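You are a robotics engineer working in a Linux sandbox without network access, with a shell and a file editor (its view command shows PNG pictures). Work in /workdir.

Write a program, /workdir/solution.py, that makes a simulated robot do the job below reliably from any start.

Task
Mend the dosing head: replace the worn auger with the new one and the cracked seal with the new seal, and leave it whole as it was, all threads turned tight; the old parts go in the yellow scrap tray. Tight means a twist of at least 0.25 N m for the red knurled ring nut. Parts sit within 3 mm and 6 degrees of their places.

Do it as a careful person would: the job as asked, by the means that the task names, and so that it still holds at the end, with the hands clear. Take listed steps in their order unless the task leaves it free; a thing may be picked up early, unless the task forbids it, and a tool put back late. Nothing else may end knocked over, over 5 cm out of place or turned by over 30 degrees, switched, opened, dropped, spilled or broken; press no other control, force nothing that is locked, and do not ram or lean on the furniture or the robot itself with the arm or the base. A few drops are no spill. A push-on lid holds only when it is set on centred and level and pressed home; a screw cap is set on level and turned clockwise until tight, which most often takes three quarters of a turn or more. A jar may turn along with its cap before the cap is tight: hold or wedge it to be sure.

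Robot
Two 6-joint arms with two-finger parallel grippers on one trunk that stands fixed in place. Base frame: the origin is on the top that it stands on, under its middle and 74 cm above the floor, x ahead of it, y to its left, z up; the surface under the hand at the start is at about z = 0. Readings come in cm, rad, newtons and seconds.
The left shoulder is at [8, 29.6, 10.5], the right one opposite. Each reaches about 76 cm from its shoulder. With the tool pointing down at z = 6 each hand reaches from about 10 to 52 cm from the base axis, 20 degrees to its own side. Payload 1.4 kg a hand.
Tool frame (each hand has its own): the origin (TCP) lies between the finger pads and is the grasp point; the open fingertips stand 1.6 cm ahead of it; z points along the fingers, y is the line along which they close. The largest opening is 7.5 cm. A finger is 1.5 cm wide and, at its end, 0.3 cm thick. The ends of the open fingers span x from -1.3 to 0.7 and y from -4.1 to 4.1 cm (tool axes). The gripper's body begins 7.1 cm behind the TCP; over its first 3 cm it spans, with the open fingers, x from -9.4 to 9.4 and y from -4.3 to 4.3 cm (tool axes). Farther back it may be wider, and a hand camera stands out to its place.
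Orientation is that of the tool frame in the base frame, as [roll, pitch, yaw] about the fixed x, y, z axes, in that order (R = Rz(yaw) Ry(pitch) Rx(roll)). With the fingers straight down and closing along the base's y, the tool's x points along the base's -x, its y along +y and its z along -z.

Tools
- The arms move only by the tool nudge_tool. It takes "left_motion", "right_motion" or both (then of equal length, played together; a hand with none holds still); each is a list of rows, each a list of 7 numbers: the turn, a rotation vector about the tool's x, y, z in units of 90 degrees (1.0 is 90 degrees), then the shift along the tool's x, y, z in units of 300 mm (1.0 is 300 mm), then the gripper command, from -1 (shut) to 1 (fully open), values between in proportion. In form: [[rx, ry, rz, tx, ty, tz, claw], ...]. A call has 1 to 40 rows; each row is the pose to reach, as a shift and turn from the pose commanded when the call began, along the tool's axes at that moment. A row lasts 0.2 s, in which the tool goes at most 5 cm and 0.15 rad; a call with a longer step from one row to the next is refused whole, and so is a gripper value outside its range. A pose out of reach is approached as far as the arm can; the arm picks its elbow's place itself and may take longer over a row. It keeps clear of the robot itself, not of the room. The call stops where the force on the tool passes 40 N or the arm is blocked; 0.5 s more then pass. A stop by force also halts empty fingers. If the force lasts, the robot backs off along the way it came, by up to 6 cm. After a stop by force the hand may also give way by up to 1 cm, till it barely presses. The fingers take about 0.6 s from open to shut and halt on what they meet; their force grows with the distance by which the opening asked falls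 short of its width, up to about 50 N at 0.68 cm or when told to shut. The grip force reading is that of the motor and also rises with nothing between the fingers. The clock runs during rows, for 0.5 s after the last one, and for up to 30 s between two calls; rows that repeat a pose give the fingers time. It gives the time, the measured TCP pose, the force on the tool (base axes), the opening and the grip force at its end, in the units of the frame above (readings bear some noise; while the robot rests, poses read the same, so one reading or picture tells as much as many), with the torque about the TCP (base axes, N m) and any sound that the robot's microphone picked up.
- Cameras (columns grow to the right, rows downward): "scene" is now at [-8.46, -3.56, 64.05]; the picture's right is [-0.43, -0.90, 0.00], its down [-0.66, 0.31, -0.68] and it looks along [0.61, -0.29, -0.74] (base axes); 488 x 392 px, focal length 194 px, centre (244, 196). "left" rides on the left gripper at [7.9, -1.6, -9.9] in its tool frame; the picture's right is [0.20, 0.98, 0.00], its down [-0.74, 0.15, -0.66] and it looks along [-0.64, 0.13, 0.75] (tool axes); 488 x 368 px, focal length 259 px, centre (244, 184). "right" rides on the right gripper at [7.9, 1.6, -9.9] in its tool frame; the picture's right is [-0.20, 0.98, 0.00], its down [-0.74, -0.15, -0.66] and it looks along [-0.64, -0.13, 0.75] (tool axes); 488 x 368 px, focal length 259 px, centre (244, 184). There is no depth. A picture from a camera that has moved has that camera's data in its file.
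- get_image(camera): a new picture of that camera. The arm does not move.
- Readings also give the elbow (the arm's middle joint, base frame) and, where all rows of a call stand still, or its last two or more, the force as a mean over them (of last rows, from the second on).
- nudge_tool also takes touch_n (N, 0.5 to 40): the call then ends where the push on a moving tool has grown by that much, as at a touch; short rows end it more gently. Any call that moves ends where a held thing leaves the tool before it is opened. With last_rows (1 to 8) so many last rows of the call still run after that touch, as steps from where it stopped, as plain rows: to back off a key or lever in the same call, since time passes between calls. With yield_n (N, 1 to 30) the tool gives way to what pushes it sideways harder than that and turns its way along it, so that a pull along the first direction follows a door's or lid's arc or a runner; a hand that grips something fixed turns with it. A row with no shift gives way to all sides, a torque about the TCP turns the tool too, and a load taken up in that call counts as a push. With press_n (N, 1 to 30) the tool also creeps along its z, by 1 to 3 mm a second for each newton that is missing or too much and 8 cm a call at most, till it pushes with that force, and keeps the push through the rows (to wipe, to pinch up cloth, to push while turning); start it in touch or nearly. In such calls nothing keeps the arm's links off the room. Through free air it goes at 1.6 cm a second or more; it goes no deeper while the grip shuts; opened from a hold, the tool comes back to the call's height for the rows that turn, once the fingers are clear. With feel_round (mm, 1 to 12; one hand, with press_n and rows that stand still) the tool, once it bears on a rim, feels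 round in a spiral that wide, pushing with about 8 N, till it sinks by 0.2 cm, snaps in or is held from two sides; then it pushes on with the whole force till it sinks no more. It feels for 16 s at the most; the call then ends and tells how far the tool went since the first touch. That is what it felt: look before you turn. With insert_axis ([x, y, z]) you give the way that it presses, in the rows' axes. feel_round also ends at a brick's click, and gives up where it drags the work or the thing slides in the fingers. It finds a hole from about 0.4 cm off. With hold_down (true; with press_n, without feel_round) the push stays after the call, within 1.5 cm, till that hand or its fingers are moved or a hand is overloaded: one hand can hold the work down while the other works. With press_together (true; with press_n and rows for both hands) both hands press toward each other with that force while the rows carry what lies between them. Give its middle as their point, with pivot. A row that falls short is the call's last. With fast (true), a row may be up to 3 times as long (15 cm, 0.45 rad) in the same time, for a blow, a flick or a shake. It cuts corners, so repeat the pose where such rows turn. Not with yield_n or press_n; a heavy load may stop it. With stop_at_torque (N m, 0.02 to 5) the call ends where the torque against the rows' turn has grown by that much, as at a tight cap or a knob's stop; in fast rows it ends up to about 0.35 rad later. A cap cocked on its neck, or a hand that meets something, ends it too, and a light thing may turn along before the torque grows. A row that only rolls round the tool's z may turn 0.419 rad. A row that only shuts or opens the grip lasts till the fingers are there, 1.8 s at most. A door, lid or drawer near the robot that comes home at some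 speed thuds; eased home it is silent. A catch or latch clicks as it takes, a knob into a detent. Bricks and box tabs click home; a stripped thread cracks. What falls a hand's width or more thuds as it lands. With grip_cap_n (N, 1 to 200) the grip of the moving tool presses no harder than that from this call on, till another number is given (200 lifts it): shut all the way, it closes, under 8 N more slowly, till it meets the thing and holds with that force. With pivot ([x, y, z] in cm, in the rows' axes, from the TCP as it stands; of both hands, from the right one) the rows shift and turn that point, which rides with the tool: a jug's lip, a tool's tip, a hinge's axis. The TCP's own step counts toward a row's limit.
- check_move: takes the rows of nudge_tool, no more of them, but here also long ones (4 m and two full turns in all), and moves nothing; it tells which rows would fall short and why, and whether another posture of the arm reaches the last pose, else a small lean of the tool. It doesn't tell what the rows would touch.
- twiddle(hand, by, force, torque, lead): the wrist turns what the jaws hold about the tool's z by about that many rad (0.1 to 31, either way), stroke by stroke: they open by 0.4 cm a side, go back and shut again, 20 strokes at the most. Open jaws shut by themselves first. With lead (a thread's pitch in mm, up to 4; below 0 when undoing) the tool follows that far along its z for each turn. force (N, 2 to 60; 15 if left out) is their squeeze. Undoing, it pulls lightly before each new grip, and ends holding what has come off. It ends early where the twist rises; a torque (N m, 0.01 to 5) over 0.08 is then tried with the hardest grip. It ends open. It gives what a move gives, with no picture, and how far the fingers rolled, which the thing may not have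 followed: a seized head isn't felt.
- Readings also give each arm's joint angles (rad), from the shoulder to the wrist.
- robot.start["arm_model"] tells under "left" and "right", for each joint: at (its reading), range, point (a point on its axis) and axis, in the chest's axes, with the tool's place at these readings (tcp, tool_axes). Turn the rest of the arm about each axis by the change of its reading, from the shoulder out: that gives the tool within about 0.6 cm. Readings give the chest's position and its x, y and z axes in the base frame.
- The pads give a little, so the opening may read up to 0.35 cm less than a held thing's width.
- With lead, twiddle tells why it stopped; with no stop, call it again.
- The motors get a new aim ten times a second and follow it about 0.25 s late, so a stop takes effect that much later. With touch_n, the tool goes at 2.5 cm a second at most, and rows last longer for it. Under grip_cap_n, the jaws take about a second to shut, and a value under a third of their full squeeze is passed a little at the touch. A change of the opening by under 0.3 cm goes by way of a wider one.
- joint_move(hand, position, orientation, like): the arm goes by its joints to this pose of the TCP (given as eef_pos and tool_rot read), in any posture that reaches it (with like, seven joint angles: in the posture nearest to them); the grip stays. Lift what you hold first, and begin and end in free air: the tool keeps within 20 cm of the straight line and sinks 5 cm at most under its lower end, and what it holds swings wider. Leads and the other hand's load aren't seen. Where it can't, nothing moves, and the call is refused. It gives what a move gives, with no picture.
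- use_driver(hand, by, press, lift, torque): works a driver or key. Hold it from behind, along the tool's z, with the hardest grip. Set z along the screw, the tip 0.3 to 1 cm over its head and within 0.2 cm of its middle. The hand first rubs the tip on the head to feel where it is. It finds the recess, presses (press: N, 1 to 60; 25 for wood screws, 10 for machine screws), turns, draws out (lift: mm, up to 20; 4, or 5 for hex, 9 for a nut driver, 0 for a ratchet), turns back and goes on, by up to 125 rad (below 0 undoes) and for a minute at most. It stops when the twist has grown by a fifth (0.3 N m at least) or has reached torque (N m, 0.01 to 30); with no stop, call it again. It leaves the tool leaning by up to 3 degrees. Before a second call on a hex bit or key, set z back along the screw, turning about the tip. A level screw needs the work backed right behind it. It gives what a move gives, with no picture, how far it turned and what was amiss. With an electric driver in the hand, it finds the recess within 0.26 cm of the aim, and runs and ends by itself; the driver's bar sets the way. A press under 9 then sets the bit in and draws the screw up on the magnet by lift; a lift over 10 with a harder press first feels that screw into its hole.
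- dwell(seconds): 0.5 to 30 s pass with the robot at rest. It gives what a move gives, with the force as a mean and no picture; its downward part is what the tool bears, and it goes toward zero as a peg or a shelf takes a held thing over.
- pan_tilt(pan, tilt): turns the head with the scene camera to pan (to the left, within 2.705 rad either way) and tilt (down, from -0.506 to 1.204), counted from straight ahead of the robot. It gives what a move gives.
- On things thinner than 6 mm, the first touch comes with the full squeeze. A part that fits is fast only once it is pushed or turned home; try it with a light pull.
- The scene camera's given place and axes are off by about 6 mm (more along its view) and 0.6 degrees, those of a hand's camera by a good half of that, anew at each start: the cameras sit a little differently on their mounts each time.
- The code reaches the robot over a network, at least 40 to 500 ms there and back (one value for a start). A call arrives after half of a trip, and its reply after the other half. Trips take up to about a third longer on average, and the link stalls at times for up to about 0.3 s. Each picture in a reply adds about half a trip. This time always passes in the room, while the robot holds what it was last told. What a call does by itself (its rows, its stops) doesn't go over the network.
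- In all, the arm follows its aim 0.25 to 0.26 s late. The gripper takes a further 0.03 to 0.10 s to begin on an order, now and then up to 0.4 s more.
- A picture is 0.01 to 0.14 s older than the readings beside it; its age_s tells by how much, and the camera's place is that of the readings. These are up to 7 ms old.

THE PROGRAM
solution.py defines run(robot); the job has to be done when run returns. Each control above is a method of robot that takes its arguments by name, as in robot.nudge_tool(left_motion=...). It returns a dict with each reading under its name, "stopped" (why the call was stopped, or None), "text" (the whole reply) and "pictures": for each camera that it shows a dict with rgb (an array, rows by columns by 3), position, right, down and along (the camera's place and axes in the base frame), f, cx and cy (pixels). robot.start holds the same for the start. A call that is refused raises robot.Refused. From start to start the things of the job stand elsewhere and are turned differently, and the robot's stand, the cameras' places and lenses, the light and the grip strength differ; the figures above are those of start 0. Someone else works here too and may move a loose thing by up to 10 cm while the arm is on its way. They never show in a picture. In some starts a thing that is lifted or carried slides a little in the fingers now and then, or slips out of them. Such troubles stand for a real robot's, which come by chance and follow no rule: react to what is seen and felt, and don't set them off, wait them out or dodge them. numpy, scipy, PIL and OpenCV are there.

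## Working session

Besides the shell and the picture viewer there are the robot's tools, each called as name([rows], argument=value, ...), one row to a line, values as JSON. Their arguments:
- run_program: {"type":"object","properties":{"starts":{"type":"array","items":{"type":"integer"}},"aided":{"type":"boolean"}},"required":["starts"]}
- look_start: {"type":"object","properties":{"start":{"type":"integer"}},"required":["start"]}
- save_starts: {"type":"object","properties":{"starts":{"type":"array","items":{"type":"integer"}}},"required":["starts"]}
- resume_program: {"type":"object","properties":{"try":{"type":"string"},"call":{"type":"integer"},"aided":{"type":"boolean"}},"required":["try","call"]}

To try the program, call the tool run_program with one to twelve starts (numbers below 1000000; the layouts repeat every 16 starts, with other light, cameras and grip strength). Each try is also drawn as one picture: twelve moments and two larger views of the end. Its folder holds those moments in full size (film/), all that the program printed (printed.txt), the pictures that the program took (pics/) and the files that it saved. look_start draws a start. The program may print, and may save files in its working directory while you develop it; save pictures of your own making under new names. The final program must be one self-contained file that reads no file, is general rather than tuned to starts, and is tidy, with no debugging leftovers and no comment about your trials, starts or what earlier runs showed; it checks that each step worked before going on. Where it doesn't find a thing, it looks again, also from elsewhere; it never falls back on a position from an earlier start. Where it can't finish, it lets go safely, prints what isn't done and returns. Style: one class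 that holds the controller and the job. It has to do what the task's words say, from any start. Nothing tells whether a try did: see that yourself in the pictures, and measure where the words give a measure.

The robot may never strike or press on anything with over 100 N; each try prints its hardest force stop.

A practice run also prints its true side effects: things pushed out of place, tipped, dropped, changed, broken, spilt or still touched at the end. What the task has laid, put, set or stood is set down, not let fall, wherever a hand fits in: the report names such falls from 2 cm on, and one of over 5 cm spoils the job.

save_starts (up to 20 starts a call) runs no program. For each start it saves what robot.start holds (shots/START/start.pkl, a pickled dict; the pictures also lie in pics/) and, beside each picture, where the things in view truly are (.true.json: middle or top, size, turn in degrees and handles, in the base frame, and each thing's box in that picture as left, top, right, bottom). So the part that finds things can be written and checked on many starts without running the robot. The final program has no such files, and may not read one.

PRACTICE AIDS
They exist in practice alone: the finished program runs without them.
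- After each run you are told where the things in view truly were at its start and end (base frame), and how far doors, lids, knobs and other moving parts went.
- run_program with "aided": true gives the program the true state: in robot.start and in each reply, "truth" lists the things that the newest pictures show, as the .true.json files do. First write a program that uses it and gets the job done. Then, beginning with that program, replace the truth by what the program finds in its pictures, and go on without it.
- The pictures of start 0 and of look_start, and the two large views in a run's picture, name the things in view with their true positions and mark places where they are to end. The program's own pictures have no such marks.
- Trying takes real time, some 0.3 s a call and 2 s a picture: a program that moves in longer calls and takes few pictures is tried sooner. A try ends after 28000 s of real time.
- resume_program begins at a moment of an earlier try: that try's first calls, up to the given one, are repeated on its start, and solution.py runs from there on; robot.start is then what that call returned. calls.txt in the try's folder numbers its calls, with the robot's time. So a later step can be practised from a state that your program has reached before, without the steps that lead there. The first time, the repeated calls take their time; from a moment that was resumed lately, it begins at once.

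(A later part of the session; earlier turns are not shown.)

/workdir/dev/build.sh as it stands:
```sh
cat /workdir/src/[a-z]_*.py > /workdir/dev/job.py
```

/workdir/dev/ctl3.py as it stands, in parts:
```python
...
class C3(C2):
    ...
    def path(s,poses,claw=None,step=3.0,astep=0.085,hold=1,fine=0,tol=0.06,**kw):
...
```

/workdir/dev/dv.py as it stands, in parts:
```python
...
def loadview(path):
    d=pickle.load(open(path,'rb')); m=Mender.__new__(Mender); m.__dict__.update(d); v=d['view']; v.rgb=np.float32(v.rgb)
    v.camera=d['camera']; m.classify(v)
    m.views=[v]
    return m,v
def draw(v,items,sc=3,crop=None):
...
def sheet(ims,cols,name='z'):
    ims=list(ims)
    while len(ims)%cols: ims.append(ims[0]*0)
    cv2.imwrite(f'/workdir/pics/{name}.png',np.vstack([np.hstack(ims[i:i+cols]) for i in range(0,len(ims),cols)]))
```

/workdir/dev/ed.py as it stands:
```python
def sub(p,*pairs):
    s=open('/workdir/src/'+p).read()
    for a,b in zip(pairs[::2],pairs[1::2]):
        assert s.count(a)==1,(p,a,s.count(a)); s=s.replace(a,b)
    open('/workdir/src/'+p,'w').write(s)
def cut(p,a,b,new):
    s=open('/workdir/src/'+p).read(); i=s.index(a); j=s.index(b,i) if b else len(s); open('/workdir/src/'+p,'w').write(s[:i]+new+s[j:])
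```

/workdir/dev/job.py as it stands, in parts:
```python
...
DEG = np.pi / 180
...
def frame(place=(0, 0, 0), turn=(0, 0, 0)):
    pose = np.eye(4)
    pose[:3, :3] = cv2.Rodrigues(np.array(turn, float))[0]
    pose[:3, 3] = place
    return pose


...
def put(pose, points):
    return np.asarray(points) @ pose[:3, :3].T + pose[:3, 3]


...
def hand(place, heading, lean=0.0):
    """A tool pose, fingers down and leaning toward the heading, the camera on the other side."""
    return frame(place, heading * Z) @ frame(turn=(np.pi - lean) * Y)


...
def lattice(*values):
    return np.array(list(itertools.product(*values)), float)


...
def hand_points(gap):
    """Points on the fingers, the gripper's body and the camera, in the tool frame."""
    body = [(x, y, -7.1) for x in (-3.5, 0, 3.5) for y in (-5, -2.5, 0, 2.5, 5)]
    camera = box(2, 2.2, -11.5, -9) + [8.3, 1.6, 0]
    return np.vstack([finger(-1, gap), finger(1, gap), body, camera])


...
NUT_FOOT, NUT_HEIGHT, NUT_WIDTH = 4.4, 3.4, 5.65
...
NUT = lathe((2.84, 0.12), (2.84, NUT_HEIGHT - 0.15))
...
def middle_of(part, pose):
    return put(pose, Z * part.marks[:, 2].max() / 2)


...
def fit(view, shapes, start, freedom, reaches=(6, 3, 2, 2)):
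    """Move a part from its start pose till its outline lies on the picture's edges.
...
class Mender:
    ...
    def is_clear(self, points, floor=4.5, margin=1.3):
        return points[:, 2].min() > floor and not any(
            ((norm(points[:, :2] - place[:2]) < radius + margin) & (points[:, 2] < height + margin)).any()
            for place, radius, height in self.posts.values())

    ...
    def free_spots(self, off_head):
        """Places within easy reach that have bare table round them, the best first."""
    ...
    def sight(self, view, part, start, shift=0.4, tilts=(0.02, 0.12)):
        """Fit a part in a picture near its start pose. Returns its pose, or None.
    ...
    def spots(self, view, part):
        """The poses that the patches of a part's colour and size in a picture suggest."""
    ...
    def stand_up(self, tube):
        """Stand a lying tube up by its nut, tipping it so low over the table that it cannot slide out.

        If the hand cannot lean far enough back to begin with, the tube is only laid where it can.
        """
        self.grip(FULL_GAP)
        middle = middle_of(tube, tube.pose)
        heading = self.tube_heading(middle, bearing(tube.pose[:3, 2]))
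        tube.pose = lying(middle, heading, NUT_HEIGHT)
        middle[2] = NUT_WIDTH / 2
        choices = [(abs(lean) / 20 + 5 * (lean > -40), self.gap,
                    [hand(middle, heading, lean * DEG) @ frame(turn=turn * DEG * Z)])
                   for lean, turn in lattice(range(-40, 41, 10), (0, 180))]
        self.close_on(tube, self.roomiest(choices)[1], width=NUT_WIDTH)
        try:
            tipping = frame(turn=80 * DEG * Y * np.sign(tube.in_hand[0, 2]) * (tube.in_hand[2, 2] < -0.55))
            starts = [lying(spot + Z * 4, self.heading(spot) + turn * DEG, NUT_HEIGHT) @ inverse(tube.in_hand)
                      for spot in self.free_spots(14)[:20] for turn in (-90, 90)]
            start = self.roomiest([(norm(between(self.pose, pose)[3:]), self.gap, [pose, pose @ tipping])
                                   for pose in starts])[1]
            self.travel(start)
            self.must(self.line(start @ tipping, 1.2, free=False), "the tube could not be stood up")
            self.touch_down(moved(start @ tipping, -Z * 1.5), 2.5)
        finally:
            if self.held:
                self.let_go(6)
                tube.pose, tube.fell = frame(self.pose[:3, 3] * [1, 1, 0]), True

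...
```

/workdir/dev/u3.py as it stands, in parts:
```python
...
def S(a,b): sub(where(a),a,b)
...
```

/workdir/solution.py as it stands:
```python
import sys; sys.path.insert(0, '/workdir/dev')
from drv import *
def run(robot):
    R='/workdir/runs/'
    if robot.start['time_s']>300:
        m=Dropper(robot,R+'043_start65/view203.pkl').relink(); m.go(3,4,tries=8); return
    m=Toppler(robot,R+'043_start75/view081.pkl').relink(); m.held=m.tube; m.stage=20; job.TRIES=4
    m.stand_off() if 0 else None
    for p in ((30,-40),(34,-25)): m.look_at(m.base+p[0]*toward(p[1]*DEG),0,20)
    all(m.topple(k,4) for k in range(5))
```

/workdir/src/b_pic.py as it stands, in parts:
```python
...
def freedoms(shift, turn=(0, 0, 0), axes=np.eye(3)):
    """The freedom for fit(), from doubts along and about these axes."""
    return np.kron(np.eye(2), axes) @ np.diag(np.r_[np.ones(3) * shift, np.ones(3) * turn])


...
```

```bash
cd /workdir/dev; grep -E "TOPPLE|SETBACK|tube_head|T dos|STOP|SOUND" ../runs/049_start75/dev.txt | cut -c1-120 | head -60
```

```text
85 141s TOPPLE toward -98 rel [ 37.99 -41.99   0.  ]
97 164s     T dosing tube [29.3, -42.2, 2.1] -179.0 102
100 168s tube_heading [ 28.1  -38.33   3.29] 1.53 -> 4.67
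110 190s SETBACK Setback the tube lay on its side ['pick_tube']
115 200s     T dosing tube [35.4, -49.2, 2.1] 152.0 103
118 205s tube_heading [ 36.17 -45.87   3.77] 1.03 -> 4.17
128 230s SETBACK Setback the tube lay on its side ['pick_tube']
133 240s     T dosing tube [34.8, -35.8, 3.6] 156.0 0
152 270s     T dosing tube [30.3, -36.0, 3.6] 153.0 0
159 282s TOPPLE toward 109 rel [ 31.99 -38.99   0.  ]
169 302s     T dosing tube [28.0, -34.1, 2.2] -32.0 105
172 306s tube_heading [ 25.97 -36.9    2.92] 1.18 -> 1.18
182 330s SETBACK Setback the tube lay on its side ['pick_tube']
187 338s     T dosing tube [31.5, -42.7, 3.6] 0.0 0
206 368s     T dosing tube [30.4, -36.3, 3.6] 14.0 0
213 379s TOPPLE toward 115 rel [ 28.99 -41.99   0.  ]
221 400s     T dosing tube [33.1, -38.5, 2.3] -137.0 106
224 404s tube_heading [ 30.88 -41.16   4.48] 1.39 -> 4.54
236 434s SETBACK Setback the tube could not be stood up (the hand fell short) ['pick_tube', 'stand_up', 'must']
241 445s     T dosing tube [33.0, -29.7, 2.5] -173.0 95
244 449s tube_heading [ 31.11 -33.84   3.2 ] 1.35 -> 1.35
247 460s SETBACK Setback the hand met something on its way down (the hand fell short) ['pick_tube', 'stand_up', 'close_o
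253 472s     T dosing tube [33.0, -29.7, 2.5] -173.0 95
256 477s tube_heading [ 31.05 -33.84   3.15] 1.37 -> 1.37
259 487s SETBACK Setback the hand met something on its way down (the hand fell short) ['pick_tube', 'stand_up', 'close_o
265 499s     T dosing tube [33.0, -29.7, 2.5] -173.0 95
268 502s tube_heading [ 30.66 -33.54   4.52] 1.37 -> 1.37
271 513s SETBACK Setback the hand met something on its way down (the hand fell short) ['pick_tube', 'stand_up', 'close_o
```

```bash
cd /workdir/dev; python - <<'E'
from u3 import *
S('''        usual, *unusual = (fit(view, shapes, pose, freedoms(shift, (tilt, tilt, 0), pose[:3, :3]), (12, 6, 3, 2, 2))
                           for pose, tilt in trials)
''','''        usual, *unusual = (fit(view, shapes, pose, freedoms(shift, tilt), (12, 6, 3, 2, 2)) for pose, tilt in trials)
''')
E
sh build.sh; cat > u11.py <<'E'
from dv import *
ims=[]
for n in (221,224,226,241,265,268):
    f=f'../runs/049_start75/view{n:03d}.pkl'
    if not os.path.exists(f): continue
    m,v=loadview(f); t=m.tube; t.marks=NUT; p=m.sight(v,t,m.spots(v,t)[0],(0.6,0.6,0.2)); print(n,None if p is None else (middle_of(t,p),p[:3,2]))
    ims.append(cv2.resize(draw(v,[([NUT],t.pose,(0,255,255))]+([([NUT],p,(255,255,0))] if p is not None else []),sc=2,crop=(middle_of(t,t.pose if p is None else p),100)),(260,260)))
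sheet(ims,6)
E
python u11.py; sed -n '/^224 /,/^236 /p' ../runs/049_start75/dev.txt | cut -c1-150
```

```text
221 (array([ 31.43, -41.17,   2.89]), array([0.09, 1.  , 0.01]))
224 (array([ 31.59, -41.04,   2.91]), array([0.08, 1.  , 0.03]))
226 None
241 (array([ 31.24, -33.81,   2.92]), array([ 0.22,  0.97, -0.05]))
265 (array([ 31.01, -33.71,   3.2 ]), array([0.18, 0.98, 0.07]))
268 (array([ 30.91, -33.85,   3.2 ]), array([0.19, 0.98, 0.07]))
224 404s tube_heading [ 30.88 -41.16   4.48] 1.39 -> 4.54
224 404s roomiest -> (7.47, <30.88 -41.16 2.83|z 0.11 0.63 -0.77|x@80>)
231 420s grip <31.27 -41.53 2.05|z 0.10 0.62 -0.78|x@79> F [-0.73 -6.69 17.13] T [-2.0, 0.55, 0.04] gap 5.55
231 420s roomiest -> (5.55, <31.98 -36.11 2.51|z 0.18 0.76 -0.63|x@78>)
233 429s let go tube <31.31 -34.19 2.09|z -0.12 -0.38 -0.92|x@79> F [-2.4 -1.6  2.9] T [0.27, -0.04, 0.05] gap 5.5
236 434s SETBACK Setback the tube could not be stood up (the hand fell short) ['pick_tube', 'stand_up', 'must']
```

View /workdir/pics/z.png

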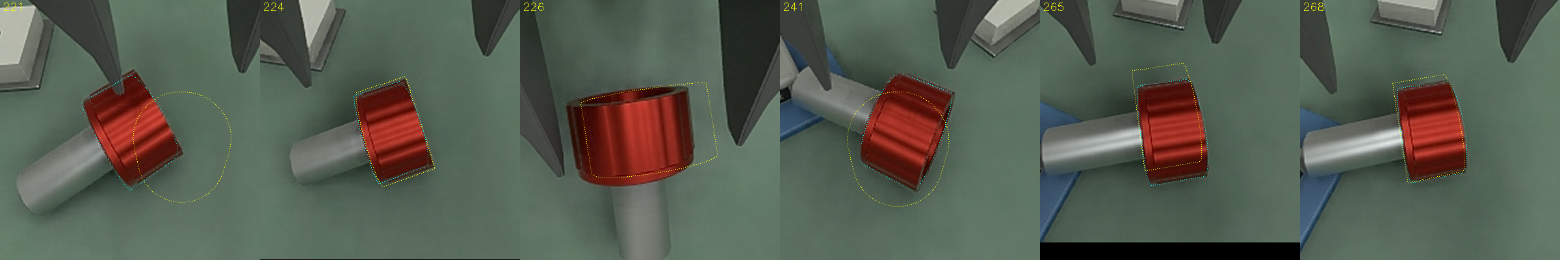

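```bash
cd /workdir/dev; python - <<'E'
from u3 import *
S("        middle[2] = NUT_WIDTH / 2\n","")
S('''        choices = [(abs(lean) / 20 + 5 * (lean > -40), self.gap,
                    [hand(middle, heading, lean * DEG) @ frame(turn=turn * DEG * Z)])
                   for lean, turn in lattice(range(-40, 41, 10), (0, 180))]
''','''        grips = [(lean, hand(middle, heading, lean * DEG) @ frame(turn=turn * DEG * Z))
                 for lean, turn in lattice(range(-40, 41, 10), (0, 180))]
        choices = [(abs(lean) / 20 + 5 * (lean > -40), self.gap, [grip]) for lean, grip in grips
                   if self.is_clear(put(grip, hand_points(self.gap)), 0, 2.5)]
''')
S("for spot in self.free_spots(14)[:20]","for spot in self.free_spots(18)[:20]")
E
sh build.sh; awk 'length>120' job.py; sed -i 's/m.topple(k,4)/m.topple(k,5)/' ../solution.py
```

```text
(no output)
```

resume_program(try="043_start75", call=81, aided=true)

```text
start 75: the program ran to its end; ended at 300 s after 86 calls; force stops 0; side effects: none; picture: runs/050_start75/film.png
truly, at the start (base frame, cm): new seal middle [46.7, -17.3, 0.4], turned -174.0 degrees; dosing tube middle [33.6, -20.2, 10.4], turned -45.0 degrees; new auger middle [54.6, -37.5, 1.0], turned -75.0 degrees; red knurled ring nut middle [33.6, -20.2, 6.1], turned -45.0 degrees; worn auger middle [33.6, -20.2, 9.5], turned -45.0 degrees; yellow scrap tray top [18.7, -4.6, 0.4], turned -45.0 degrees; nail brush middle [38.9, 29.0, 1.7], turned -53.0 degrees; auger holder middle [45.8, -38.1, 1.3], turned -37.0 degrees; torch middle [26.2, 38.9, 2.2], turned -31.0 degrees; leaflet middle [61.6, -4.6, 13.3], turned -40.0 degrees; yellow scrap tray middle [18.7, -4.6, 1.8], turned -45.0 degrees
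truly, at the end (base frame, cm): new seal middle [46.7, -17.3, 0.4], turned -174.0 degrees; brass backing ring middle [33.6, -20.2, 6.4], turned -44.0 degrees; dosing tube middle [32.7, -44.3, 2.2], turned 138.0 degrees; new auger middle [54.6, -37.5, 1.0], turned -75.0 degrees; red knurled ring nut middle [34.3, -40.8, 2.9], turned -26.0 degrees; worn auger middle [33.6, -20.2, 9.5], turned -45.0 degrees; yellow scrap tray top [18.7, -4.6, 0.4], turned -45.0 degrees; nail brush middle [38.9, 29.0, 1.7], turned -53.0 degrees; auger holder middle [45.8, -38.2, 1.3], turned -37.0 degrees; torch middle [26.2, 38.9, 2.2], turned -31.0 degrees; yellow scrap tray middle [18.7, -4.6, 1.8], turned -45.0 degrees; leaflet middle [61.6, -4.6, 13.3], turned -40.0 degrees
Trying to recover: the tube lay on its side
Trying to recover: the tube lay on its side
Trying to recover: the tube lay on its side
Trying to recover: the tube lay on its side
```

```bash
cd /workdir/dev; grep -E "TOPPLE|SETBACK|tube_head|T dos|STOP|SOUND" ../runs/050_start75/dev.txt | cut -c1-120 | head -60
```

```text
85 141s TOPPLE toward -96 rel [ 46.99 -28.49   0.  ]
95 162s     T dosing tube [50.3, -32.5, 2.2] 162.0 106
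98 166s tube_heading [ 49.21 -30.08   3.23] 1.69 -> 4.83
109 189s SETBACK Setback the tube lay on its side ['pick_tube']
114 200s     T dosing tube [33.2, -42.4, 2.2] 143.0 106
117 204s tube_heading [ 33.27 -39.74   2.9 ] 1.19 -> 4.33
128 227s SETBACK Setback the tube lay on its side ['pick_tube']
133 235s     T dosing tube [38.2, -52.9, 2.2] 130.0 104
136 239s tube_heading [ 39.12 -49.54   3.39] 1.07 -> 4.21
147 264s SETBACK Setback the tube lay on its side ['pick_tube']
152 273s     T dosing tube [29.8, -42.7, 2.2] 139.0 104
155 276s tube_heading [ 30.2  -39.34   3.09] 1.21 -> 4.35
165 297s SETBACK Setback the tube lay on its side ['pick_tube']
```

```bash
cd /workdir && ls && ls runs | tail -20 && ls src && wc -l src/*.py && cat solution.py
```

```text
dev
pics
runs
shots
solution.py
src
src_033
src_038
src_042
start0
041_start52
041_start53
041_start54
041_start55
041_start56
042_start57
042_start59
042_start61
042_start63
043_start65
043_start73
043_start74
043_start75
044_start75
045_start65
046_start75
047_start75
048_start75
049_start75
050_start75
a_base.py
a_parts.py
b_pic.py
c_arm.py
d_see.py
e_find.py
f_handle.py
g_job.py
  113 src/a_base.py
   62 src/a_parts.py
  202 src/b_pic.py
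  253 src/c_arm.py
  147 src/d_see.py
  187 src/e_find.py
  333 src/f_handle.py
  249 src/g_job.py
 1546 total
import sys; sys.path.insert(0, '/workdir/dev')
from drv import *
def run(robot):
    R='/workdir/runs/'
    if robot.start['time_s']>300:
        m=Dropper(robot,R+'043_start65/view203.pkl').relink(); m.go(3,4,tries=8); return
    m=Toppler(robot,R+'043_start75/view081.pkl').relink(); m.held=m.tube; m.stage=20; job.TRIES=4
    m.stand_off() if 0 else None
    for p in ((30,-40),(34,-25)): m.look_at(m.base+p[0]*toward(p[1]*DEG),0,20)
    all(m.topple(k,5) for k in range(5))
```

```bash
cd /workdir && cut -c1-220 runs/050_start75/dev.txt | head -150
```

```text
85 141s SAVED 21
85 141s TOPPLE toward -96 rel [ 46.99 -28.49   0.  ]
91 155s locate tube [ 47.18 -27.14   1.62]
95 162s     T dosing tube [50.3, -32.5, 2.2] 162.0 106
95 162s found [ 49.21 -30.08   3.23]
98 166s tube_heading [ 49.21 -30.08   3.23] 1.69 -> 4.83
98 166s roomiest -> (7.51, <49.21 -30.08 3.23|z 0.00 -0.00 -1.00|x@97>)
102 176s grip <49.33 -29.26 3.57|z 0.00 0.01 -1.00|x@97> F [-0.87 -0.91  2.71] T [-0.07, -0.02, 0.03] gap 5.69
102 176s roomiest -> (5.69, <33.58 -38.73 3.97|z -0.08 -0.26 -0.96|x@72>)
106 184s touch 2 [-0.09  0.03  0.69] F [-0.2  0.  12.1] T [-0.13, 0.14, 0.02]
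106 184s let go tube <33.49 -38.70 3.16|z -0.09 -0.26 -0.96|x@72> F [-0.2  0.  12.1] T [-0.13, 0.14, 0.02] gap 5.69
109 189s SETBACK Setback the tube lay on its side ['pick_tube']
112 193s locate tube [ 33.34 -38.62   1.62]
114 200s     T dosing tube [33.2, -42.4, 2.2] 143.0 106
114 200s found [ 33.27 -39.74   2.9 ]
117 204s tube_heading [ 33.27 -39.74   2.9 ] 1.19 -> 4.33
117 204s roomiest -> (7.48, <33.27 -39.74 2.90|z 0.24 0.60 -0.77|x@68>)
122 216s grip <33.29 -39.37 3.48|z 0.24 0.60 -0.76|x@67> F [-0.79 -0.47  2.29] T [-0.04, 0.02, -0.01] gap 5.65
122 216s roomiest -> (5.65, <39.45 -49.56 3.98|z 0.21 0.41 -0.89|x@59>)
125 222s touch 1 [0.13 0.24 1.02] F [-1.6 -2.6  5.4] T [0.06, 0.02, 0.02]
125 222s let go tube <39.58 -49.32 3.50|z 0.23 0.42 -0.88|x@60> F [-1.6 -2.6  5.4] T [0.06, 0.02, 0.02] gap 5.65
128 227s SETBACK Setback the tube lay on its side ['pick_tube']
131 231s locate tube [ 39.93 -49.33   1.62]
133 235s     T dosing tube [38.2, -52.9, 2.2] 130.0 104
133 235s found [ 39.12 -49.54   3.39]
136 239s tube_heading [ 39.12 -49.54   3.39] 1.07 -> 4.21
136 239s roomiest -> (7.49, <39.12 -49.54 3.39|z 0.31 0.56 -0.77|x@61>)
141 252s grip <39.26 -49.64 3.60|z 0.31 0.56 -0.77|x@61> F [-1.28  0.18  2.53] T [-0.11, 0.03, 0.01] gap 5.65
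141 252s roomiest -> (5.65, <30.45 -39.08 4.03|z 0.26 0.44 -0.86|x@73>)
144 258s touch 1 [-0.09  0.03  0.8 ] F [-1.5 -2.1  6. ] T [0.1, 0.06, 0.01]
144 258s let go tube <30.36 -39.04 3.32|z 0.26 0.46 -0.85|x@73> F [-1.5 -2.1  6. ] T [0.1, 0.06, 0.01] gap 5.65
147 264s SETBACK Setback the tube lay on its side ['pick_tube']
150 268s locate tube [ 30.4  -38.95   1.62]
152 273s     T dosing tube [29.8, -42.7, 2.2] 139.0 104
152 273s found [ 30.2  -39.34   3.09]
155 276s tube_heading [ 30.2  -39.34   3.09] 1.21 -> 4.35
155 276s roomiest -> (7.51, <30.20 -39.34 3.09|z 0.23 0.60 -0.77|x@69>)
159 286s grip <30.46 -39.27 3.50|z 0.23 0.60 -0.77|x@69> F [-0.87 -1.62  2.03] T [-0.09, 0.1, 0.02] gap 5.64
159 286s roomiest -> (5.64, <33.44 -40.62 4.01|z 0.19 0.45 -0.87|x@70>)
162 292s touch 1 [ 0.09 -0.01  0.9 ] F [-1.7 -2.   4.4] T [0.04, 0.02, 0.04]
162 292s let go tube <33.53 -40.63 3.41|z 0.20 0.45 -0.87|x@70> F [-1.7 -2.   4.4] T [0.04, 0.02, 0.04] gap 5.64
165 297s SETBACK Setback the tube lay on its side ['pick_tube']
```

```bash
cd /workdir && cat src/a_base.py src/a_parts.py src/b_pic.py
```

```text
"""Mend the dosing head with the right arm.

Lengths are in cm and angles in rad. A pose is a 4 x 4 matrix. A part's own z runs along its
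axis, from its foot upward; the head's own frame lies on the table, under its spigot.
"""
import contextlib
import itertools
from types import SimpleNamespace

import cv2
import numpy as np
from scipy.optimize import least_squares
from scipy.spatial.transform import Rotation

X, Y, Z = np.eye(3)
DEG = np.pi / 180

# The arm
JOINTS = [0, 1, 3, 4, 5, 6]                             # those of the seven readings that move
PLAY = np.array([8, 13, 16, 16, 14, 12]) * 1e-3         # lag of each joint from its friction
STIFFNESS = np.array([80, 80, 80, 10, 10, 10.0])        # N m / rad
FULL_GAP = 7.5
TIP = 1.6                                               # the fingertips, ahead of the TCP
# A finger's cross-sections: far edge, near edge, thickness and place along the tool's z
FINGER = [(-0.5, 0.75, 0.3, 1.6), (-1.4, 0.8, 0.4, 0.5), (-3, 0.9, 0.7, -1.3),
          (-4.5, 1.0, 1.05, -2.6), (-6, 1.1, 1.4, -4), (-9.4, 1.3, 2.2, -5.3)]

# A grid on the table, counted from the arm's base
CELL = 0.25
CELLS = np.dstack(np.meshgrid(np.arange(-10, 66, CELL), np.arange(-30, 45, CELL), 0.0))


# ---------------------------------------------------------------- geometry

def frame(place=(0, 0, 0), turn=(0, 0, 0)):
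    pose = np.eye(4)
    pose[:3, :3] = cv2.Rodrigues(np.array(turn, float))[0]
    pose[:3, 3] = place
    return pose


def inverse(pose):
    return np.linalg.inv(pose)


def put(pose, points):
    return np.asarray(points) @ pose[:3, :3].T + pose[:3, 3]


def moved(pose, shift=(0, 0, 0), turn=(0, 0, 0)):
    """The pose shifted, and turned about its own origin, both in base axes."""
    return frame(pose[:3, 3] + shift, turn) @ frame(-pose[:3, 3]) @ pose


def between(start, end):
    """The shift and turn that moved() needs to get from start to end."""
    turn = Rotation.from_matrix(end[:3, :3] @ start[:3, :3].T).as_rotvec()
    return np.r_[end[:3, 3] - start[:3, 3], turn]


def hand(place, heading, lean=0.0):
    """A tool pose, fingers down and leaning toward the heading, the camera on the other side."""
    return frame(place, heading * Z) @ frame(turn=(np.pi - lean) * Y)


def norm(vector, axis=-1):
    return np.linalg.norm(vector, axis=axis)


def bearing(vector):
    return np.arctan2(vector[1], vector[0])


def toward(angle):
    return np.array([np.cos(angle), np.sin(angle), 0.0])


def wrapped(angle, period=2 * np.pi):
    return (angle + period / 2) % period - period / 2


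def lattice(*values):
    return np.array(list(itertools.product(*values)), float)


def box(half_x, half_y, foot, top):
    return lattice((-half_x, half_x), (-half_y, half_y), (foot, top))


def lathe(*profile, sides=48):
    """The corners of a turned body, from (radius, height) pairs."""
    round_ = toward_all(np.arange(sides) * 2 * np.pi / sides)
    return np.vstack([radius * round_ + height * Z for radius, height in profile])


def toward_all(angles):
    return np.c_[np.cos(angles), np.sin(angles), 0 * angles]


def finger(side, gap):
    return np.array([(x, side * (gap / 2 + out), z) for far, near, thick, z in FINGER
                     for x in np.linspace(far, near, 3) for out in (0, thick)])


def hand_points(gap):
    """Points on the fingers, the gripper's body and the camera, in the tool frame."""
    body = [(x, y, -7.1) for x in (-3.5, 0, 3.5) for y in (-5, -2.5, 0, 2.5, 5)]
    camera = box(2, 2.2, -11.5, -9) + [8.3, 1.6, 0]
    return np.vstack([finger(-1, gap), finger(1, gap), body, camera])


# ---------------------------------------------------------------- the things

PLATE = box(7.5, 6.0, 0.1, 0.7)
# What is fixed on the table, in the head's frame: from and to along x and y, and height
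FIXED = [(-7.5, 7.5, -6, 6, 0.8), (-4.4, 4.4, -3.9, 3.9, 3.4), (-1.5, 1.5, 0, 9.7, 4.0)]
NECK_TOP, RING_HEIGHT, SOCKET_TOP = 5.2, 0.8, 7.3
NUT_FOOT, NUT_HEIGHT, NUT_WIDTH = 4.4, 3.4, 5.65
NUT_RISE, NUT_HANG = 0.6, 2.4   # how far the nut rises when undone, and hangs below the tube
NUT = lathe((2.84, 0.12), (2.84, NUT_HEIGHT - 0.15))
RING = lathe((2.0, 0), (2.1, 0.1), (2.1, RING_HEIGHT - 0.1), (2.0, RING_HEIGHT))
TUBE_FOOT, TUBE_LENGTH = 6.8, 7.2
TUBE = lathe((1.35, 0), (1.35, TUBE_LENGTH))
AUGER_FOOT, AUGER_LENGTH = 5.7, 7.6
AUGER = lathe((0.5, 0), (0.95, 1.6), (0.95, 6.8), (0.2, AUGER_LENGTH), sides=12)
AUGER_RADIUS, AUGER_GRIP = 0.95, 4.6
# Places just within and just beyond the auger's outline, along its axis and across it
AUGER_CORE = np.vstack([lattice(np.linspace(0.15, 7.0, 18), (-0.22, 0.22)),
                        lattice((1.8, 2.0, 2.2), (-0.6, 0.6)), lattice((0.15, 7.4), (-0.05, 0.05))])
AUGER_RIM = np.vstack([lattice((0, 0.3, 0.6, 0.9), (-0.65, 0.65)),
                       lattice(np.linspace(1.5, 7.2, 9), (-1.2, 1.2)),
                       lattice((-0.15, 7.75), (-0.2, 0, 0.2))])
AUGER_FLIGHTS = lattice(np.arange(2.2, 7, 0.3), (-0.5, 0, 0.5))
TRAY_FLOOR = 0.4
TRAY_ROOM = (7.0, 5.0)          # how far from its middle the tray's walls leave room
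LEAFLET = 11.0                  # the leaflet may stand this near on the motor's side of the head, leaning away
STROKE, STROKES = 3.7, 14       # how far the wrist turns the nut at a time, and how often at the most
TIGHT = 0.55                    # N m: well over the 0.25 asked for, as the wrist's friction adds to it
TRIES = 8                       # for each step of the job

# Where a part is tried on the spigot, from its middle, and through which degrees the auger is turned there
RING_STEPS = -0.15 * np.sqrt(np.arange(10))[:, None] * toward_all(2.4 * np.arange(10))
AUGER_STEPS = np.outer((0, 0.3, -0.3), X)
AUGER_SWEEP = np.r_[-45:45:6, 48:-49:-6]

# Views of the head for calibration: heading from the arm's own, lean, distance and height
SURVEY = [(0, 8, 8, 16), (-50, 8, 8, 15), (-30, 38, 7, 11.5), (0, 15, 7.5, 12),
          (35, 38, 7, 11.5), (50, 8, 8, 15), (85, 12, 8, 13.5)]
# Places to look for a lost part: reach and heading from the arm's base, and the hand's turn
SEARCH = [(30, -10, 0), (46, -10, 0), (46, 20, 40), (28, 25, -40), (26, -35, 0), (26, 60, 0),
          (42, 45, -30), (44, -30, 0), (52, 5, -20), (20, 10, 0)]


class Setback(Exception):
    """Something did not go as it should; the step may be tried again."""


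def new_part(name, colour, marks, hull, width, seat):
    """A loose part, with the corners of what bears its colour and of its whole body.

    width is the fingers' opening on it, and seat the height of its foot on the head. pose is
    where it was last seen; in_hand is its pose in the tool frame while it is held; fell says
    that it last left the fingers without being set down.
    """
    return SimpleNamespace(name=name, colour=colour, marks=marks, hull=hull, width=width, seat=seat,
                           pose=None, in_hand=None, fell=False)


def middle_of(part, pose):
    return put(pose, Z * part.marks[:, 2].max() / 2)


def on_its_side(pose):
    return abs(pose[2, 2]) < 0.7


# ---------------------------------------------------------------- pictures

def camera_pose(picture):
    pose = frame(picture["position"])
    axes = np.array([picture["right"], picture["down"], picture["along"]]).T
    pose[:3, :3] = Rotation.from_matrix(axes).as_matrix()
    return pose


def project(view, points):
    seen = put(inverse(view.pose), points)
    return view.centre + view.focal * seen[..., :2] / np.maximum(seen[..., 2:], 0.01)


def on_level(view, pixels, height):
    """Where the lines of sight through these pixels meet the level plane at that height."""
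    flat = (np.asarray(pixels, float) - view.centre) / view.focal
    rays = np.concatenate([flat, np.ones_like(flat[..., :1])], -1) @ view.pose[:3, :3].T
    eye = view.pose[:3, 3]
    return eye + rays * (height - eye[2]) / np.minimum(rays[..., 2:], -1e-3)


def sample(image, pixels):
    """The image's values at a rows by columns array of pixel places, 0 outside it."""
    pixels = np.clip(pixels - 0.5, -9, 9999).astype(np.float32)
    return cv2.remap(image.astype(np.float32), pixels[..., 0], pixels[..., 1], cv2.INTER_LINEAR)


def tints(rgb):
    """How much redder and bluer than green each pixel is, whatever its brightness."""
    level = np.log(cv2.GaussianBlur(rgb, (0, 0), 0.7) + 6)
    return level[..., 0] - level[..., 1], level[..., 2] - level[..., 1]


def colours(red, blue):
    """Masks of the materials, from tints counted from the table's own."""
    return {
        "table": (abs(red) < 0.1) & (abs(blue) < 0.16),
        "plate": (blue > 0.25) & (blue - red > 0.3),
        "blue": (blue > 0.64) & (red < -0.2),
        "red": (red > 0.65) & (blue > -0.2 - 0.6 * (red - 0.65)),
        "reddish": (red > 0.38) & (blue > -0.22 - 0.6 * np.maximum(red - 0.65, 0)),
        "yellow": (blue < -0.45) & (red > 0.1) & (red < 0.7),
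        "tan": (blue < -0.17) & (blue > -0.6) & (red > 0.2) & (red < 0.55),
        "rust": (blue < -0.2) & (red > 0.5) & (red < 1.1),
        "steel": (red > 0.09) & (red < 0.48) & (blue > -0.15) & (blue < 0.42),
    }


def silhouette(view, bodies, pose, fine=1):
    """A mask of these convex bodies, with so many points to a pixel each way."""
    mask = np.zeros(np.array(view.rgb.shape[:2]) * fine, np.uint8)
    for corners in bodies:
        pixels = np.clip(project(view, put(pose, corners)), -3000, 3000) * fine - 0.5
        cv2.fillConvexPoly(mask, cv2.convexHull(np.int32(pixels * 16)), 1, shift=4)
    return mask


def share_round(view, patch, mask, width):
    """How much of a band round a patch, as far as the hand leaves it open, lies in a mask."""
    inner, outer = (cv2.dilate(np.uint8(patch), np.ones((size, size))) for size in (2 * width + 1, 4 * width + 1))
    band = (outer > inner) & view.open
    return mask[band].sum() / (band.sum() + 1)


def outline(view, bodies, pose, spacing=2.0):
    """Points (in the part's frame) and outward normals along the outline of convex bodies."""
    points, normals = [], []
    for corners in bodies:
        pixels = np.clip(project(view, put(pose, corners)), -3000, 3000)
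        first = cv2.convexHull(pixels.astype(np.float32), returnPoints=False)[:, 0]
        second = np.roll(first, -1)
        sides = pixels[second] - pixels[first]
        lengths = norm(sides) + 1e-9
        places = np.arange(spacing / 2, lengths.sum(), spacing)
        side = np.searchsorted(lengths.cumsum(), places)
        rest = ((lengths.cumsum()[side] - places) / lengths[side])[:, None]
        points.append(corners[first[side]] * rest + corners[second[side]] * (1 - rest))
        normals.append(sides[side, ::-1] * [1, -1] / lengths[side, None])
    points, normals = np.vstack(points), np.vstack(normals)
    if len(bodies) > 1 and len(points):
        beyond = project(view, put(pose, points))[:, None] + normals[:, None] * [[0.8], [2.5]]
        outer = sample(silhouette(view, bodies, pose, 3), beyond * 3).max(1) < 0.5
        points, normals = points[outer], normals[outer]
    return points, normals


def edges_near(view, inside, outside, pixels, normals, reach):
    """Along each normal, the place where the inside mask gives way to the outside mask."""
    steps = np.arange(-reach - 4, reach + 4.01, 0.5)
    lines = pixels[:, None] + normals[:, None] * steps[None, :, None]
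    inner, outer, rgb = sample(inside, lines), sample(outside, lines), sample(view.rgb, lines)
    score = np.stack([inner[:, k - 6:k - 2].mean(1) * outer[:, k + 3:k + 7].mean(1)
                      - 0.15 * abs(inner[:, k] - 0.5) - 0.01 * abs(steps[k])
                      for k in range(8, len(steps) - 8)], 1)
    best = score.argmax(1) + 8
    ramp = rgb[np.arange(len(best))[:, None], best[:, None] + np.arange(-6, 7)]
    beyond = ramp[:, -2:].mean(1, keepdims=True)
    contrast = ramp[:, :2].mean(1, keepdims=True) - beyond
    share = ((ramp - beyond) * contrast).sum(2) / ((contrast ** 2).sum(2) + 1e-6)
    offset = steps[best] + (np.clip(share[:, 2:-2], -0.2, 1.2).sum(1) - 4.5) * 0.5
    return pixels + normals * offset[:, None], score.max(1) > 0.55


def fit(view, shapes, start, freedom, reaches=(6, 3, 2, 2)):
    """Move a part from its start pose till its outline lies on the picture's edges.

    shapes lists (convex bodies, mask inside, mask outside). The columns of freedom are the
    shifts and turns that the part may take, each as large as the doubt about it.
    """
    amounts = np.zeros(freedom.shape[1])
    pose = start
    for reach in reaches:
        matches, count = [], 0
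        for bodies, inside, outside in shapes:
            points, normals = outline(view, bodies, pose)
            if len(points) == 0:
                return SimpleNamespace(pose=start, points=0, share=0.0)
            pixels = project(view, put(pose, points))
            edges, found = edges_near(view, inside, outside, pixels, normals, reach)
            matches.append((points[found], normals[found], edges[found]))
            count += len(points)
        points, normals, edges = (np.vstack(column) for column in zip(*matches))
        for _ in range(4):
            world = put(pose, points)
            miss = ((project(view, world) - edges) * normals).sum(1)
            seen = put(inverse(view.pose), world)
            slope = np.c_[normals, -(normals * seen[:, :2]).sum(1) / seen[:, 2]]
            slope = (slope * view.focal / seen[:, 2:]) @ view.pose[:3, :3].T
            slope = np.c_[slope, np.cross(world - pose[:3, 3], slope)] @ freedom
            weighted = slope.T / (1 + (miss / max(0.5, reach / 4)) ** 2)
            certainty = weighted @ slope + np.eye(len(amounts))
            amounts = amounts - np.linalg.solve(certainty, weighted @ miss + amounts)
            pose = moved(start, *np.split(freedom @ amounts, 2))
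    good = int((abs(miss) < 0.8).sum())
    doubt = freedom @ np.linalg.solve(certainty, freedom.T)
    return SimpleNamespace(pose=pose, points=good, share=good / count, doubt=doubt)


def freedoms(shift, turn=(0, 0, 0), axes=np.eye(3)):
    """The freedom for fit(), from doubts along and about these axes."""
    return np.kron(np.eye(2), axes) @ np.diag(np.r_[np.ones(3) * shift, np.ones(3) * turn])


def likeness(view, colour, middles, axes):
    """How much the picture looks like an auger, for each of these middles and axes."""
    across = np.cross(axes, middles - view.pose[:3, 3])
    across /= norm(across)[:, None]

    def values(image, marks):
        along = axes[:, None] * (marks[:, :1] - AUGER_LENGTH / 2)
        pixels = project(view, middles[:, None] + along + across[:, None] * marks[:, 1:])
        return sample(cv2.blur(np.float32(image), (3, 3)), pixels)

    core = values(view.masks[colour] & view.open, AUGER_CORE).mean(1)
    rim = values(view.ground | ~view.open | view.tray & (colour == "rust"), AUGER_RIM).mean(1)
    light = values(view.light, AUGER_FLIGHTS).reshape(len(middles), -1, 3)
    ripple = np.median(abs(np.diff(light, axis=1)).mean(2), 1)
    return core ** 2 * rim * np.minimum(1, ripple / 0.07)


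def fit_auger(view, colour, start, freedom):
    """The likeness and the pose of the auger that suits a picture best; freedom as in fit()."""
    middle, amounts = start @ frame(Z * AUGER_LENGTH / 2), np.zeros(freedom.shape[1])
    for step in (1.2, 0.6, 0.4, 0.25, 0.25):
        trials = amounts + step * lattice(*[range(-2, 3)] * len(amounts))
        shifts, turns = np.split(trials @ freedom.T, 2, axis=1)
        scores = likeness(view, colour, middle[:3, 3] + shifts,
                          Rotation.from_rotvec(turns).apply(middle[:3, 2].copy()))
        amounts = np.average(trials, 0, np.exp(100 * scores - norm(trials) ** 2 / 2))
    return scores.max(), moved(middle, *np.split(freedom @ amounts, 2)) @ frame(-Z * AUGER_LENGTH / 2)


def lying(middle, heading, length=AUGER_LENGTH):
    """The pose of a part that lies on its side, with its top toward the heading."""
    return frame(middle, heading * Z) @ frame(-X * length / 2, Y * np.pi / 2)


def flange_width(view, middle, axis):
    """The greatest width of what sticks out of a lying nut along this axis; -1 if it is too long for the foot."""
    across = np.cross(axis, middle - view.pose[:3, 3])
    grid = np.dstack(np.meshgrid(np.arange(-3, 3.01, 0.1), np.arange(1.7, 6.6, 0.1)))
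    pixels = project(view, middle + grid @ [across / norm(across), axis])
    solid = sample(~view.ground, pixels)
    widths = solid.sum(1) * 0.1
    free = (solid[:, [0, -1]].max(1) < 0.5) & (cv2.dilate(sample(view.masks["reddish"], pixels), None).max(1) < 0.5)
    return -1 if widths.min() > 1.5 else (widths * free).max()


def fingertip(views, guess):
    """The pixel of the fingertip near the guess; it is the same in all these views."""
    half, fine = 30, 6
    u, v = guess.astype(int)
    patch = np.median([view.rgb[v - half:v + half, u - half:u + half].max(2) for view in views], 0)
    limit = np.percentile(patch, [4, 60]).mean()
    dark = cv2.resize(patch, None, fx=fine, fy=fine, interpolation=cv2.INTER_CUBIC) < limit
    labels = cv2.connectedComponents(dark.astype(np.uint8))[1]
    rows, columns = np.nonzero(labels == np.bincount(labels[-1], minlength=2)[1:].argmax() + 1)
    end = rows < rows.min() + 2 * fine
    return np.array([u - half + (columns[end].mean() + 0.5) / fine, v - half + rows.min() / fine])
```

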